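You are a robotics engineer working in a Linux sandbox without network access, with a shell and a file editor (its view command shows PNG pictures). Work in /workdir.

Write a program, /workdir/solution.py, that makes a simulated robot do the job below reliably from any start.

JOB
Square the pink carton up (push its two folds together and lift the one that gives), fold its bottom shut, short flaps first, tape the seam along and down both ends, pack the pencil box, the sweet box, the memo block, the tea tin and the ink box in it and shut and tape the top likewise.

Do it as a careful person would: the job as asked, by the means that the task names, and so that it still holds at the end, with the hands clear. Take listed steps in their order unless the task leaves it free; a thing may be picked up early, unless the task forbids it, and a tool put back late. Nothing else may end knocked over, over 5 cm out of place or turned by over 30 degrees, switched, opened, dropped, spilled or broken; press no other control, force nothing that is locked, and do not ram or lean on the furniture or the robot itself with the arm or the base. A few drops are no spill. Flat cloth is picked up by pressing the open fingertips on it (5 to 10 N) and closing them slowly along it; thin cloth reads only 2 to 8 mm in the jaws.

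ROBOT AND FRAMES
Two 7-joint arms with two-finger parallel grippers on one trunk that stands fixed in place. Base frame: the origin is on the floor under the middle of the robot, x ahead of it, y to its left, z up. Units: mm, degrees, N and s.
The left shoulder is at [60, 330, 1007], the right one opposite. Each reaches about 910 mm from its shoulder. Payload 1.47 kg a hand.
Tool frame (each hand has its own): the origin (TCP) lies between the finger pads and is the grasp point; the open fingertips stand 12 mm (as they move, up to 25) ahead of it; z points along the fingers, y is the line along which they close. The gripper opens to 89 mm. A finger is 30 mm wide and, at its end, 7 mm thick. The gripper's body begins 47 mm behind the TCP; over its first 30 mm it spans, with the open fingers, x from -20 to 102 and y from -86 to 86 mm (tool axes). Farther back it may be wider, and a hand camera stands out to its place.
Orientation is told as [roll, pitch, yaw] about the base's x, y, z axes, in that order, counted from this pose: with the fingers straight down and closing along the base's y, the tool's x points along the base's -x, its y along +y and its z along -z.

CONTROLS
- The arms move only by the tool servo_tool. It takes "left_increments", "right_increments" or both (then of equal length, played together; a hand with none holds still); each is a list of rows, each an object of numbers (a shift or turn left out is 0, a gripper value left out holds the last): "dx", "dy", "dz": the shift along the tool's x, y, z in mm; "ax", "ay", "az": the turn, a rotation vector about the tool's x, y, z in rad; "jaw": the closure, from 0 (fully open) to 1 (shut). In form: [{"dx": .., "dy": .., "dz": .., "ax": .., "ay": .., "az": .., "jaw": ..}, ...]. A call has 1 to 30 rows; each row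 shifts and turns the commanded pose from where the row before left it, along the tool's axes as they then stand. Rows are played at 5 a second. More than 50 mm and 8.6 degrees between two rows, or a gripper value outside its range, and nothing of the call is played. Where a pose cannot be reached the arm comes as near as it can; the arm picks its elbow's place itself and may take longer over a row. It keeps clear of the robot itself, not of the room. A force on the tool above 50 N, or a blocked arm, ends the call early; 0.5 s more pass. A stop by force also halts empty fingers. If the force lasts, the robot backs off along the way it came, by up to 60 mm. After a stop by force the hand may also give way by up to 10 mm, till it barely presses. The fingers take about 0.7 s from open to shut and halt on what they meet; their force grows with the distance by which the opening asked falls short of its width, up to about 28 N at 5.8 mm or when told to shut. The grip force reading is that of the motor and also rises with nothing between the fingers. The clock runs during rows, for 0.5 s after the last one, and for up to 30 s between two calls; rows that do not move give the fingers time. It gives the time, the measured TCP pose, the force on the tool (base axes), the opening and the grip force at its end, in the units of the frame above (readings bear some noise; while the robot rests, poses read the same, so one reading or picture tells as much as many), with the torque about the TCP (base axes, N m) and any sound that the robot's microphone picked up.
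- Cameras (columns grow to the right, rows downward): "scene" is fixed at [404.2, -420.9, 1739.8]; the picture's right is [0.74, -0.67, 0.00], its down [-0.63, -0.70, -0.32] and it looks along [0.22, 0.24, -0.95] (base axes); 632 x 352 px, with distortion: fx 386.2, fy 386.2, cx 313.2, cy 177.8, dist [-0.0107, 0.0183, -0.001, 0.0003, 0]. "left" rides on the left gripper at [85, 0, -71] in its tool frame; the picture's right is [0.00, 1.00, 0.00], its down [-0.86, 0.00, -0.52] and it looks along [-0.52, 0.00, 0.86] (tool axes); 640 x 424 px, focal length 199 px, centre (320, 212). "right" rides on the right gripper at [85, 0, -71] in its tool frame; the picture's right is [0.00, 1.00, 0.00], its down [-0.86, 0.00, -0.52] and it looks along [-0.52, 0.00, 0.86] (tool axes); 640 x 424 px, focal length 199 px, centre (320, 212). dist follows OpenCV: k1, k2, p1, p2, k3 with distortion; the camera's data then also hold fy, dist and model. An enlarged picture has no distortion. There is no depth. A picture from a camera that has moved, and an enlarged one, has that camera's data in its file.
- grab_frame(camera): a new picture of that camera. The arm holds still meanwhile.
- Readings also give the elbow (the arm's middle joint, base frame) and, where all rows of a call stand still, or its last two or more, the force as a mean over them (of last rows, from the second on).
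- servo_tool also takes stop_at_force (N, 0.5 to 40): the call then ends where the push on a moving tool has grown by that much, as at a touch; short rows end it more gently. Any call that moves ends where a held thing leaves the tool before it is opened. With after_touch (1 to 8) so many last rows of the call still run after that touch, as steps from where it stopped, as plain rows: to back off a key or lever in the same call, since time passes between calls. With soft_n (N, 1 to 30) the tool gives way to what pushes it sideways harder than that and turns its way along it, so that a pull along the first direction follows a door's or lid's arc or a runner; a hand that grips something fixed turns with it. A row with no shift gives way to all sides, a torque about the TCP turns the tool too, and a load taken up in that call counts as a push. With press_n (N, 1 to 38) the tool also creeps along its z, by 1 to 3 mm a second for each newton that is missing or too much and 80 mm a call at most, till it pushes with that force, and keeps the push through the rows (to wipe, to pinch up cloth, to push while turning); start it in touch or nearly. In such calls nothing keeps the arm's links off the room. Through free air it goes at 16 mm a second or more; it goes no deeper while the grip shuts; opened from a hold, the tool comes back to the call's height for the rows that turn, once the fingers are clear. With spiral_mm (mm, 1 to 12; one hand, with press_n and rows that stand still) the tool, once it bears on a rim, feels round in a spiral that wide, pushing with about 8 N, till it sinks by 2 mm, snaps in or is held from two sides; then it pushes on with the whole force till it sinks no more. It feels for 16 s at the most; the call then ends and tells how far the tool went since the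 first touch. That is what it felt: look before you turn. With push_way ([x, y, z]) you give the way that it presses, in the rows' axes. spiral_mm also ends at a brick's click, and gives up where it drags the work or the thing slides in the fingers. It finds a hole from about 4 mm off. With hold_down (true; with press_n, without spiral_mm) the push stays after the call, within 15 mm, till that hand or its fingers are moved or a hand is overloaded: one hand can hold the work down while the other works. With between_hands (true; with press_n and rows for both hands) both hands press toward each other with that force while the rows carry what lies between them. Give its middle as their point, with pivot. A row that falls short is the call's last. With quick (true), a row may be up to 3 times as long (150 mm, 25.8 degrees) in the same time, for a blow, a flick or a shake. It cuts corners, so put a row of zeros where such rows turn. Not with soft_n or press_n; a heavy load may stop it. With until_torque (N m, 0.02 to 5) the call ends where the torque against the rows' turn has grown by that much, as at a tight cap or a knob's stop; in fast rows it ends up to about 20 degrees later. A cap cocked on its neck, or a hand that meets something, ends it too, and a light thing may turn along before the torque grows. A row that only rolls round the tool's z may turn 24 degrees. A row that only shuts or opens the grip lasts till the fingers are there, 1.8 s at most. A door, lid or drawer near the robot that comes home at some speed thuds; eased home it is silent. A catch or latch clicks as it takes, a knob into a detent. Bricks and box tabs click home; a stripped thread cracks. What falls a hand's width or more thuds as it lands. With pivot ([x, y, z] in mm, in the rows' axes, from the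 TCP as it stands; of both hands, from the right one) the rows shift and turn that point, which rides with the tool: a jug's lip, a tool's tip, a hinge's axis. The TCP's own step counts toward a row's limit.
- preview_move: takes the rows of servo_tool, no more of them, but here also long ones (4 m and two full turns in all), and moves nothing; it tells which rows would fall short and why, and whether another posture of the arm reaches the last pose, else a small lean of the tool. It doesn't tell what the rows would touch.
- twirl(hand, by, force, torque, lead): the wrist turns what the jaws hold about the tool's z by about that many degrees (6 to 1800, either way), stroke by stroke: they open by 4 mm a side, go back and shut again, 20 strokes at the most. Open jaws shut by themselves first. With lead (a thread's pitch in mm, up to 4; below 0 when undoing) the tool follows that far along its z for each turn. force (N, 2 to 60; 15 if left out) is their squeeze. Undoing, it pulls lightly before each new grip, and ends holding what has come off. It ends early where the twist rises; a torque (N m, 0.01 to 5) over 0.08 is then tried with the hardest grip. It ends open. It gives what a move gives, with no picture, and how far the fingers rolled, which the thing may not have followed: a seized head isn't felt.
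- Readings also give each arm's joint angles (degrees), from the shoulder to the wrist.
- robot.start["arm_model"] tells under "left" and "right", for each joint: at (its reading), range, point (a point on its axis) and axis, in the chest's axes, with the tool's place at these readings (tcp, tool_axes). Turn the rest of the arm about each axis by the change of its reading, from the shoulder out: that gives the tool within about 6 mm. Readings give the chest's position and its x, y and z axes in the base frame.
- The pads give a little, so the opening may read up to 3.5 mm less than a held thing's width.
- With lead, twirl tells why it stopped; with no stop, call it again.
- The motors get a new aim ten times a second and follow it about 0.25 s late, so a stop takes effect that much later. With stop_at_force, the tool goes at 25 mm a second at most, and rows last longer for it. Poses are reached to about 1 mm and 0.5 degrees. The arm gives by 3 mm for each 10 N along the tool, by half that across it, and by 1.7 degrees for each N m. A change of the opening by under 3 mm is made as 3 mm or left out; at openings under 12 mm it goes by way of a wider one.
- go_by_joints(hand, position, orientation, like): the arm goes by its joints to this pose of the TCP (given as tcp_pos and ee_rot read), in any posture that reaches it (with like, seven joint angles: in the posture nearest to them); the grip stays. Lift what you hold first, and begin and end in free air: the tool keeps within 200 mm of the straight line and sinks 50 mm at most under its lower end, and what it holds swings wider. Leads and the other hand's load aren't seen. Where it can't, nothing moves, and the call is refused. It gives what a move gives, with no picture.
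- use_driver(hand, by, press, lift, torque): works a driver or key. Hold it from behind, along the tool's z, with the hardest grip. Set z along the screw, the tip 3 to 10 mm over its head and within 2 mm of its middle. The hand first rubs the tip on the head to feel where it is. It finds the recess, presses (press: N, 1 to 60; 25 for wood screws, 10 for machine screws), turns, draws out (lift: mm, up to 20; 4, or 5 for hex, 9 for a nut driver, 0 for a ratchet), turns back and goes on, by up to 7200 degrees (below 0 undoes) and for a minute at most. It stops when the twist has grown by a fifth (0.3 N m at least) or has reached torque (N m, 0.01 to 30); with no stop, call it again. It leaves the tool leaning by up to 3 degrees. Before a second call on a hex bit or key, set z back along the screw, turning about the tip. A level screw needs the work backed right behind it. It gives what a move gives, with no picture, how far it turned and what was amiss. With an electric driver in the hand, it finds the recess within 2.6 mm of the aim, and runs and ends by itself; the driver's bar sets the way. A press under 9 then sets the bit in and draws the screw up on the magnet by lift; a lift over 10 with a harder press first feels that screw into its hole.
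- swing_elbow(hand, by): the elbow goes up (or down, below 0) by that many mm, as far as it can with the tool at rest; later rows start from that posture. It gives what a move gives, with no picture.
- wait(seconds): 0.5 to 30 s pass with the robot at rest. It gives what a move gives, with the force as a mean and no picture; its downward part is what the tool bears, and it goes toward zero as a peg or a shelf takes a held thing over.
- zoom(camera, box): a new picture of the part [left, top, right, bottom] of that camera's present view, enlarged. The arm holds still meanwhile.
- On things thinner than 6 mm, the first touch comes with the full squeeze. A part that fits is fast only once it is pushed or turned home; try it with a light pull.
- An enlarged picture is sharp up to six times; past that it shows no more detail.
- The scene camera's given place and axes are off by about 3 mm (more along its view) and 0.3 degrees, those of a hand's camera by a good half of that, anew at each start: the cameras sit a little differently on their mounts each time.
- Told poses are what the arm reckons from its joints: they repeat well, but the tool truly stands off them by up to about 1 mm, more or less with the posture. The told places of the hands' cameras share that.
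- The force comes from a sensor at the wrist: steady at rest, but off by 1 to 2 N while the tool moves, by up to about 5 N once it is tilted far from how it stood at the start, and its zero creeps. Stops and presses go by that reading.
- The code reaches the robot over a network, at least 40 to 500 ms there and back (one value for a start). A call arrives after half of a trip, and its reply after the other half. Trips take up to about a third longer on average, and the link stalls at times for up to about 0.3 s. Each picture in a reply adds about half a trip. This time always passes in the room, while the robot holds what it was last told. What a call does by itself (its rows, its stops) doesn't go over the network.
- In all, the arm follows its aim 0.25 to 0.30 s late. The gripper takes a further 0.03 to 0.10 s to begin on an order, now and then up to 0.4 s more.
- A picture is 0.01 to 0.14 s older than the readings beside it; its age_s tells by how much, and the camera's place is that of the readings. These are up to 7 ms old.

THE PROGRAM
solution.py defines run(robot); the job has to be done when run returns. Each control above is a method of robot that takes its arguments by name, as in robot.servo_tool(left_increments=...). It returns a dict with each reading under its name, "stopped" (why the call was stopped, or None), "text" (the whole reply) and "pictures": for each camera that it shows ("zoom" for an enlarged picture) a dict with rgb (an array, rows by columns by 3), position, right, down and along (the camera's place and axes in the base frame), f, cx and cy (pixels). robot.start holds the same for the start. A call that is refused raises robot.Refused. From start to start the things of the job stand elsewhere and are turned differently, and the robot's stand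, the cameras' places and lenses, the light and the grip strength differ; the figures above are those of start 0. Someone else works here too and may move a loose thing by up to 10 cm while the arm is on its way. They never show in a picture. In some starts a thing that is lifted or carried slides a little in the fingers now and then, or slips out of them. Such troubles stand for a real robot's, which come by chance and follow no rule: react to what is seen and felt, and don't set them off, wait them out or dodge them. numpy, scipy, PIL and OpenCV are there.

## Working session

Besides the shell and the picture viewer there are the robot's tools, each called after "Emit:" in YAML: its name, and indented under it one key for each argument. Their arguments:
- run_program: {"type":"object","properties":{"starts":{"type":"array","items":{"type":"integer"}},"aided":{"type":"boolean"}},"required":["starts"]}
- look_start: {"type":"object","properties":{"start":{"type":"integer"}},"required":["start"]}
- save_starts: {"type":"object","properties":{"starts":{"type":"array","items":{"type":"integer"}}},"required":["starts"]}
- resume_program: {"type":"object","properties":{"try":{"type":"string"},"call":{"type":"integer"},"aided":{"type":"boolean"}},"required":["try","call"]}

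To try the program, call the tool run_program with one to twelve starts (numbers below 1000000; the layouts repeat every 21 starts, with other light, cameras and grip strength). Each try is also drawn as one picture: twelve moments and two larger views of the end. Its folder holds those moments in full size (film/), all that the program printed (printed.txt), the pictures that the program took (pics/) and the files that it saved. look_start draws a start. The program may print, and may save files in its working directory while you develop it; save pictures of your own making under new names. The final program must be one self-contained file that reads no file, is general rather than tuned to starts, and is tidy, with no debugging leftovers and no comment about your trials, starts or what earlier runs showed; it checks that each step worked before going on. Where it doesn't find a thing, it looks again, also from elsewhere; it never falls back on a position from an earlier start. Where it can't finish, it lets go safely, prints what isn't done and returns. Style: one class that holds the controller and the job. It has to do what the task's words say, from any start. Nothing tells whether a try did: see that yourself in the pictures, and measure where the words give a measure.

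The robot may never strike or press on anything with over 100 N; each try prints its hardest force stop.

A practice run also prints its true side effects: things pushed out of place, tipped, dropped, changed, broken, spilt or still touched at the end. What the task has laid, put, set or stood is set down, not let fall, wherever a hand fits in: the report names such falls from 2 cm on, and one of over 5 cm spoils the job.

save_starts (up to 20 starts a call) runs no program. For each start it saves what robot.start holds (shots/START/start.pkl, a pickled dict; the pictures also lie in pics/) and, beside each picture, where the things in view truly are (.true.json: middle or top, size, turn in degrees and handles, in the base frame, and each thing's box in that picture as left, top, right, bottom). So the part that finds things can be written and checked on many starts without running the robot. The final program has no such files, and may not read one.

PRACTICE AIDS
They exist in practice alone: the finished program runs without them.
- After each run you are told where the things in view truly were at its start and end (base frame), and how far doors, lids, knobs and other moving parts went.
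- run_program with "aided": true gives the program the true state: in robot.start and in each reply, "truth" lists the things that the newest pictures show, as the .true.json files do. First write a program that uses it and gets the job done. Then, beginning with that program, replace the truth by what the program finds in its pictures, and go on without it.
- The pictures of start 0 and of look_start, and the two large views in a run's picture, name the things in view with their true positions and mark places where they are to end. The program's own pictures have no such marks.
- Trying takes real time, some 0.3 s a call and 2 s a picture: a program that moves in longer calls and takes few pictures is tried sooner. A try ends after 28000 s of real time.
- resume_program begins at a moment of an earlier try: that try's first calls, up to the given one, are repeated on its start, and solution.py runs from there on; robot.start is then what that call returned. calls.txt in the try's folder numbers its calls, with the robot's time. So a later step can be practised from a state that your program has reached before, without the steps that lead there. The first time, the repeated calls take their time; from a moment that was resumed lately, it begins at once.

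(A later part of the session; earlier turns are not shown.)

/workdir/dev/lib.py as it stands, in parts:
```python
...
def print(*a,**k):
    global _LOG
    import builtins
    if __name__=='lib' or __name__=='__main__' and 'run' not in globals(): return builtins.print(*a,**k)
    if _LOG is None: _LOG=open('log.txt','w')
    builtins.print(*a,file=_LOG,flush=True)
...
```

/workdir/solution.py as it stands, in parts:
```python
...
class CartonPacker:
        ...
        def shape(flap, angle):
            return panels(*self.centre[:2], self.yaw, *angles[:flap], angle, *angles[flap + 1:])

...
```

View /workdir/m.png

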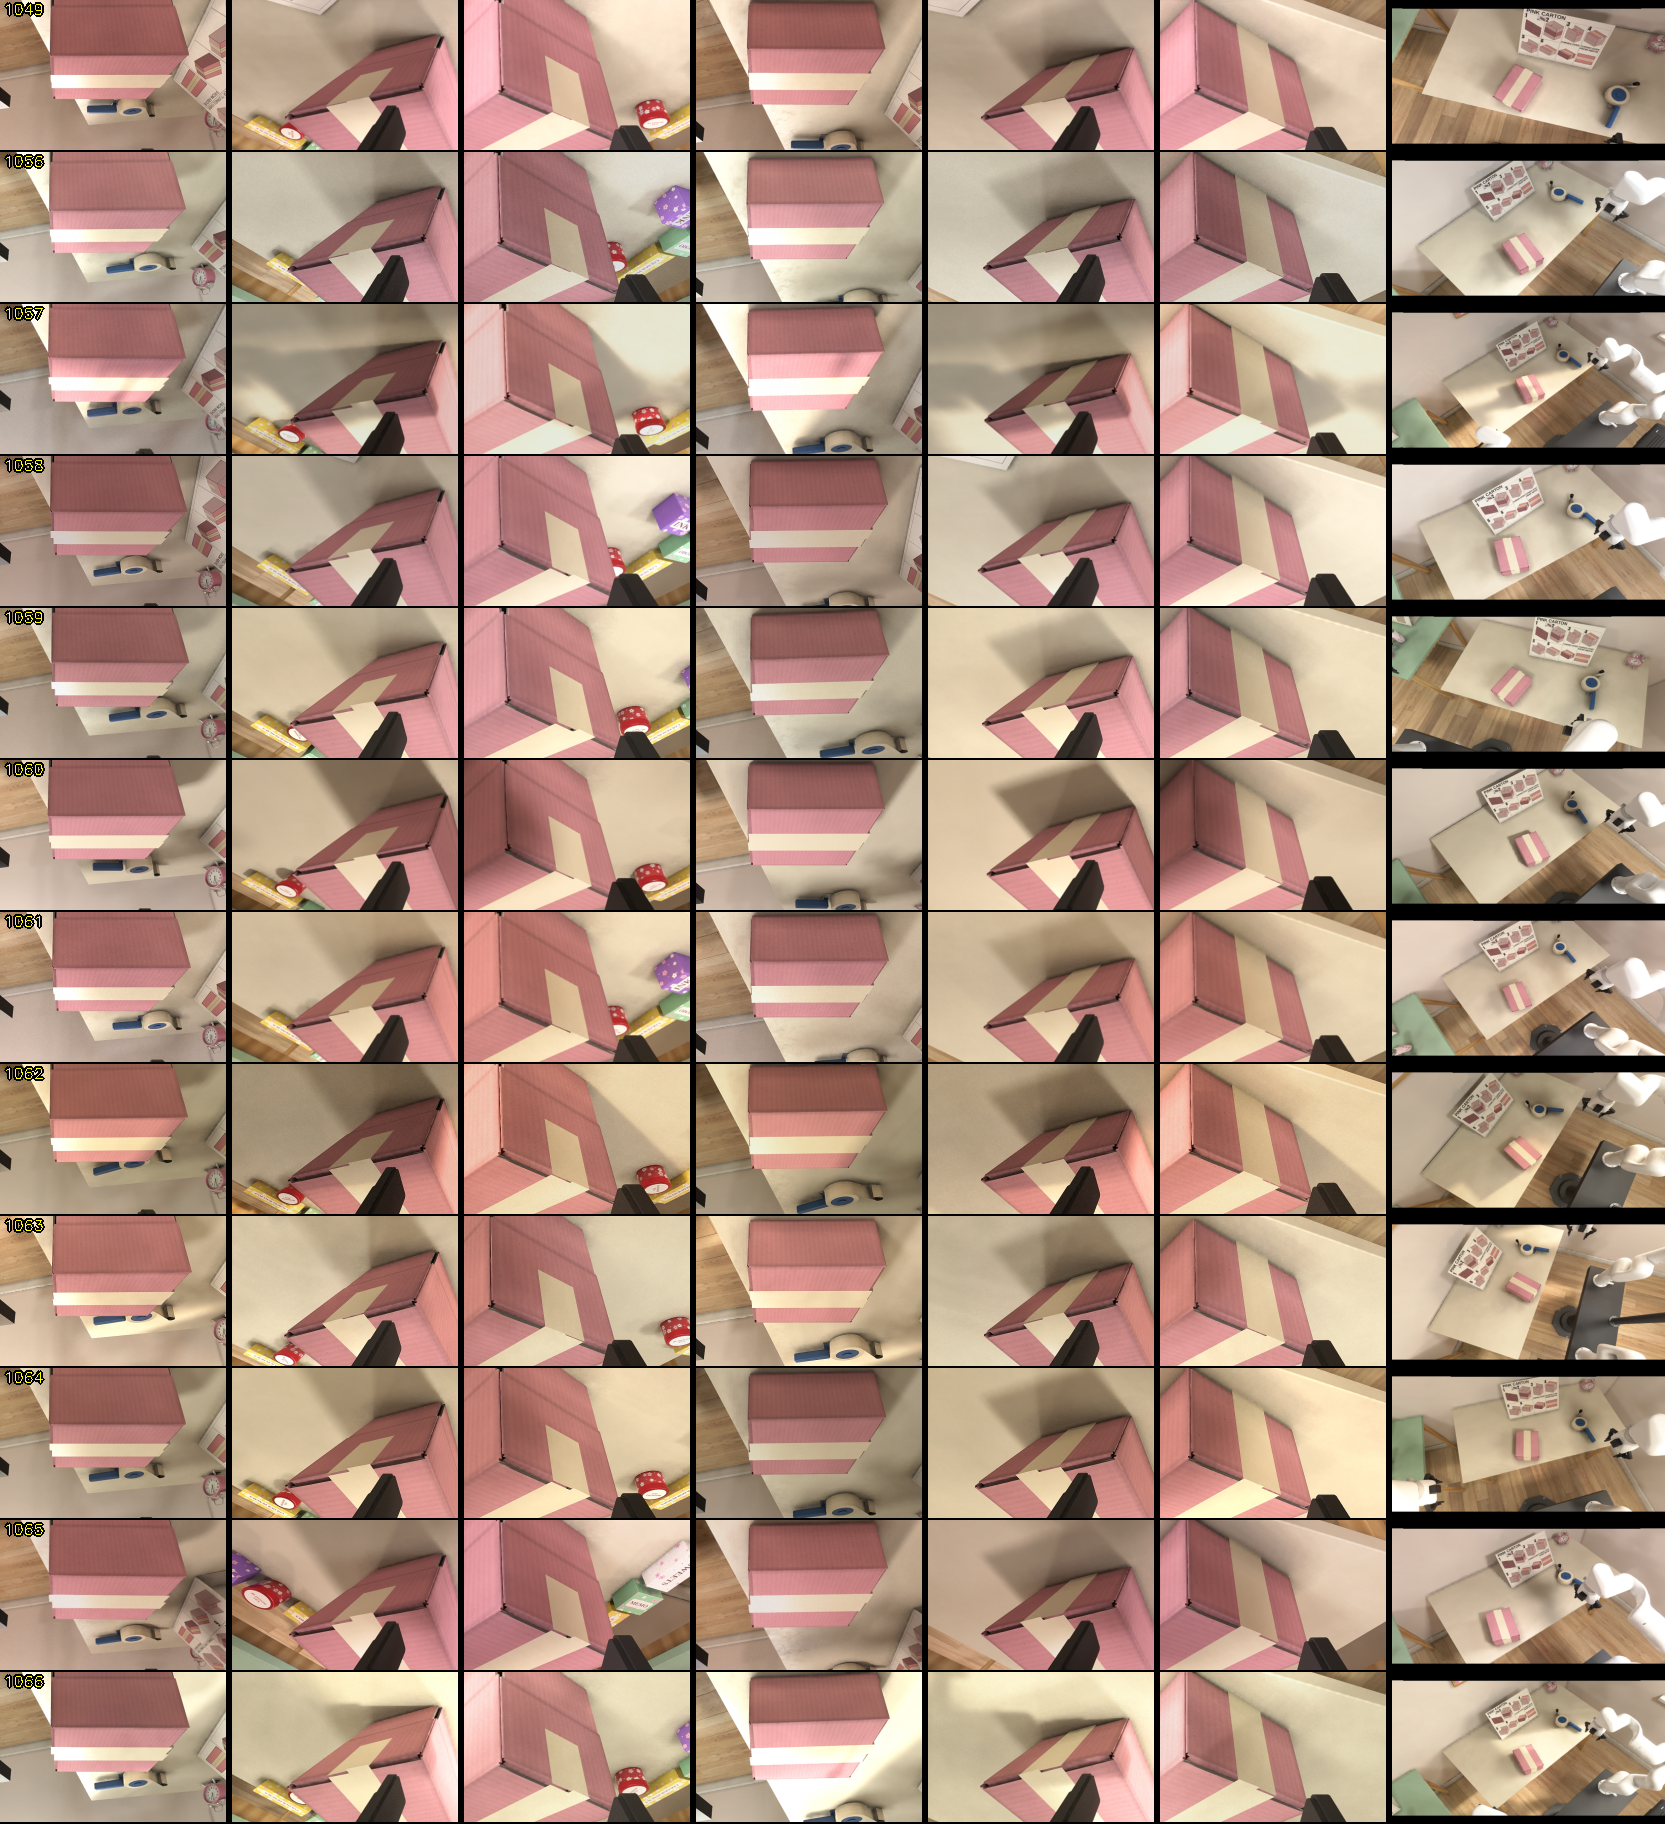

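```bash
cd /workdir && ls runs | grep ^093; ls runs/093_start1058 runs/093_start1058/film; cat runs/093_start1058/printed.txt | head -40; ls runs/093_start1058/pics/*.png | wc -l
```

```text
093_start1049
093_start1056
093_start1057
093_start1058
093_start1059
093_start1060
093_start1061
093_start1062
093_start1063
093_start1064
093_start1065
093_start1066
runs/093_start1058:
calls.txt
film
film.png
pics
printed.txt
solution.py

runs/093_start1058/film:
00_0s.png
01_34s.png
02_82s.png
03_128s.png
04_189s.png
05_271s.png
06_426s.png
07_591s.png
08_732s.png
09_860s.png
10_1063s.png
11_1228s.png
129
```

```bash
cd /workdir && python3 - <<'E'
import glob,cv2,numpy as np
fs=sorted(glob.glob('runs/093_start1058/pics/*.png'),key=lambda f:int(f.split('/')[-1].split('_')[0]))
print([f.split('/')[-1][:-4] for f in fs])
sel=fs[72:120]
ims=[]
for f in sel:
    im=cv2.imread(f); h,w=im.shape[:2]; s=min(260/w,170/h); im=cv2.resize(im,None,fx=s,fy=s,interpolation=cv2.INTER_AREA)
    im=cv2.copyMakeBorder(im,0,172-im.shape[0],0,262-im.shape[1],0)
    cv2.putText(im,f.split('/')[-1][:-4],(3,14),0,.5,(0,0,0),3);cv2.putText(im,f.split('/')[-1][:-4],(3,14),0,.5,(0,255,255),1)
    ims.append(im)
cv2.imwrite('m1.png',np.vstack([np.hstack(ims[i:i+6]) for i in range(0,48,6)]))
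E
md5sum runs/093_start1058/solution.py; for d in runs/093_start*; do echo "== $d"; cat $d/printed.txt; done
```

```text
['000_scene', '000_left', '000_right', '005_zoom', '009_zoom', '010_zoom', '013_zoom', '014_zoom', '018_zoom', '019_zoom', '022_zoom', '023_zoom', '025_zoom', '026_zoom', '030_zoom', '031_zoom', '034_zoom', '045_zoom', '057_zoom', '069_zoom', '087_zoom', '092_zoom', '097_zoom', '109_zoom', '118_zoom', '126_zoom', '128_zoom', '129_zoom', '130_zoom', '134_zoom', '146_zoom', '147_zoom', '148_zoom', '155_zoom', '168_zoom', '169_zoom', '170_zoom', '179_zoom', '187_zoom', '188_zoom', '189_zoom', '192_zoom', '198_zoom', '199_zoom', '200_zoom', '205_zoom', '211_zoom', '212_zoom', '213_zoom', '217_zoom', '223_zoom', '224_zoom', '225_zoom', '232_zoom', '235_zoom', '237_zoom', '242_zoom', '244_zoom', '246_zoom', '296_zoom', '309_zoom', '310_zoom', '311_zoom', '312_zoom', '314_zoom', '319_zoom', '327_zoom', '335_zoom', '336_zoom', '337_zoom', '345_zoom', '353_zoom', '354_zoom', '355_zoom', '358_zoom', '364_zoom', '365_zoom', '366_zoom', '369_zoom', '374_zoom', '383_zoom', '394_zoom', '395_zoom', '396_zoom', '399_zoom', '405_zoom', '413_zoom', '425_zoom', '426_zoom', '427_zoom', '430_zoom', '435_zoom', '444_zoom', '459_zoom', '460_zoom', '461_zoom', '466_zoom', '471_zoom', '482_zoom', '487_zoom', '498_zoom', '508_zoom', '509_zoom', '510_zoom', '513_zoom', '518_zoom', '519_zoom', '520_zoom', '527_zoom', '533_zoom', '534_zoom', '535_zoom', '538_zoom', '544_zoom', '545_zoom', '546_zoom', '557_zoom', '560_zoom', '564_zoom', '568_zoom', '570_zoom', '572_zoom', '622_zoom', '635_zoom', '636_zoom', '637_zoom', '638_zoom', '640_zoom', '645_zoom']
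8c0c46cb3d0ed089cfb159ec61cbdd45  runs/093_start1058/solution.py
== runs/093_start1049
Attempt 1 to pack the memo block failed: the memo block was missed
== runs/093_start1056
== runs/093_start1057
Attempt 1 to move the goods aside failed: the memo block was missed
Attempt 2 to move the goods aside failed: a held thing slipped out
Attempt 1 to pack the sweet box failed: a held thing slipped out
Attempt 1 to tape the top failed: the tape gun has slid
== runs/093_start1058
== runs/093_start1059
== runs/093_start1060
Attempt 1 to move the goods aside failed: a held thing slipped out
== runs/093_start1061
== runs/093_start1062
== runs/093_start1063
Attempt 1 to move the goods aside failed: the ink box was missed
Attempt 1 to tape the bottom failed: a held thing slipped out
Attempt 2 to tape the bottom failed: a held thing slipped out
Attempt 1 to pack the pencil box failed: a held thing slipped out
Attempt 1 to tape the top failed: the tape gun has slid
== runs/093_start1064
== runs/093_start1065
Attempt 1 to move the goods aside failed: a held thing slipped out
== runs/093_start1066
```

View /workdir/m1.png

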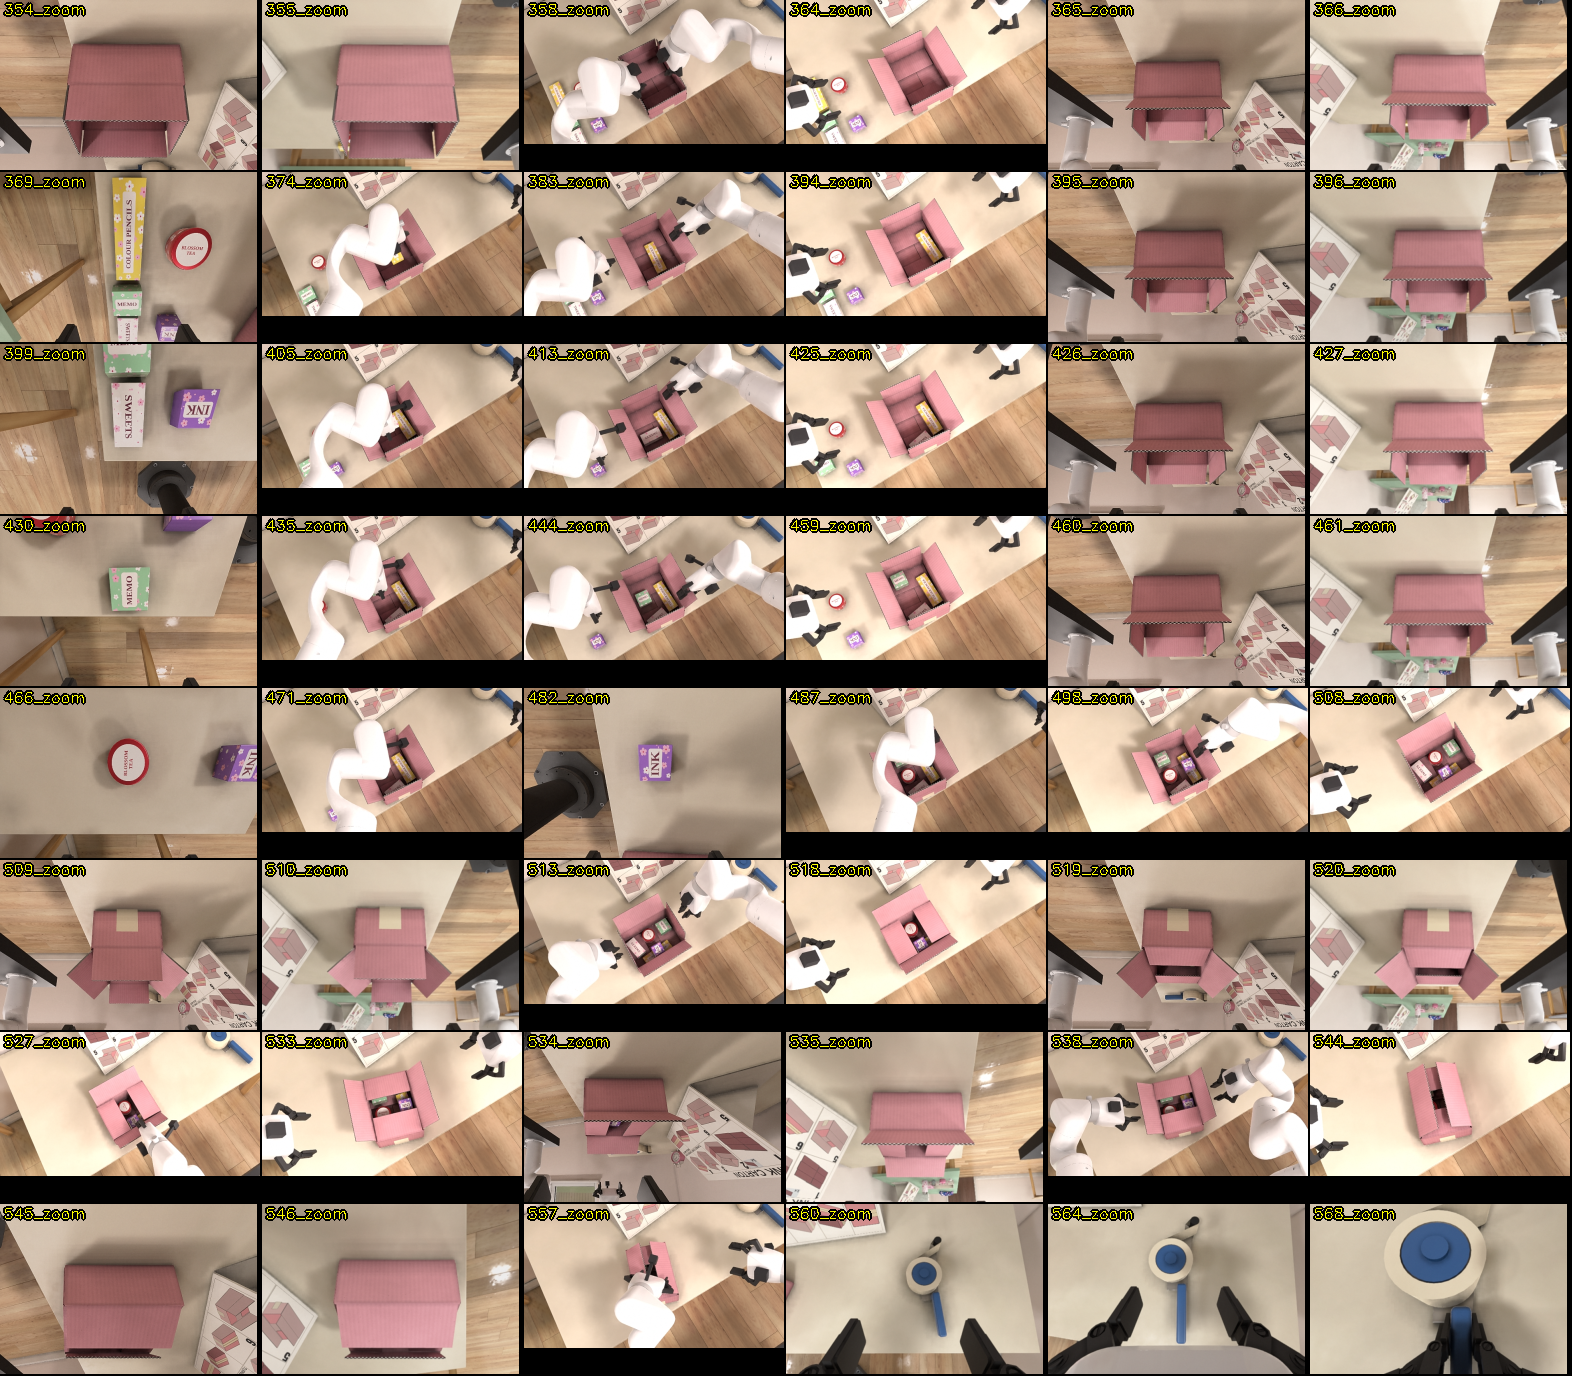

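```bash
cd /workdir; python3 -m py_compile solution.py && md5sum solution.py runs/093_start1066/solution.py && grep -nE "^class |^def |^import |^from " solution.py; echo ---; grep -niE "truth|imwrite|imread|pickle|[^_.a-z]open\(|TODO|debug|np\.(load|save)" solution.py; wc -l solution.py
```

```text
8c0c46cb3d0ed089cfb159ec61cbdd45  solution.py
8c0c46cb3d0ed089cfb159ec61cbdd45  runs/093_start1066/solution.py
6:import re
7:from collections import namedtuple
8:from contextlib import suppress
9:from functools import partial
10:from itertools import combinations, compress, product
12:import cv2
13:import numpy as np
14:from scipy.ndimage import map_coordinates, uniform_filter1d
15:from scipy.optimize import least_squares
16:from scipy.spatial.transform import Rotation
99:def vec(*items):
103:def sin(angle):
107:def cos(angle):
111:def unit(v):
115:def heading(angle):
119:def bearing(v):
123:def wrap(angle, period=360):
127:def turned(axis, angle):
131:def tool_axes(z, x):
138:def leaning(way, angle, camera):
143:def tip_at(point, axes, edge=0.0, opening=30.0):
150:def raised(pose, by):
154:def drawn_back(pose, by):
158:def between(start, end, share):
164:def steps(start, end, step, turn):
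170:def project(picture, points):
178:def rays(picture, pixels):
184:def on_plane(picture, pixels, height):
191:def prism(ring, rise):
197:def oblong(length, width):
201:def circle(radius):
205:def solid(ring, height):
212:def placed(panels, x, y, yaw):
216:class CartonPacker:
2060:def run(robot):
---
2050:        todo = self.steps_of_job()
2051:        while todo and self.persist(*todo[0]):
2052:            todo.pop(0)
2053:        if todo:
2055:            print("Not done:", "; ".join(name for name, _ in todo))
2061 solution.py
```

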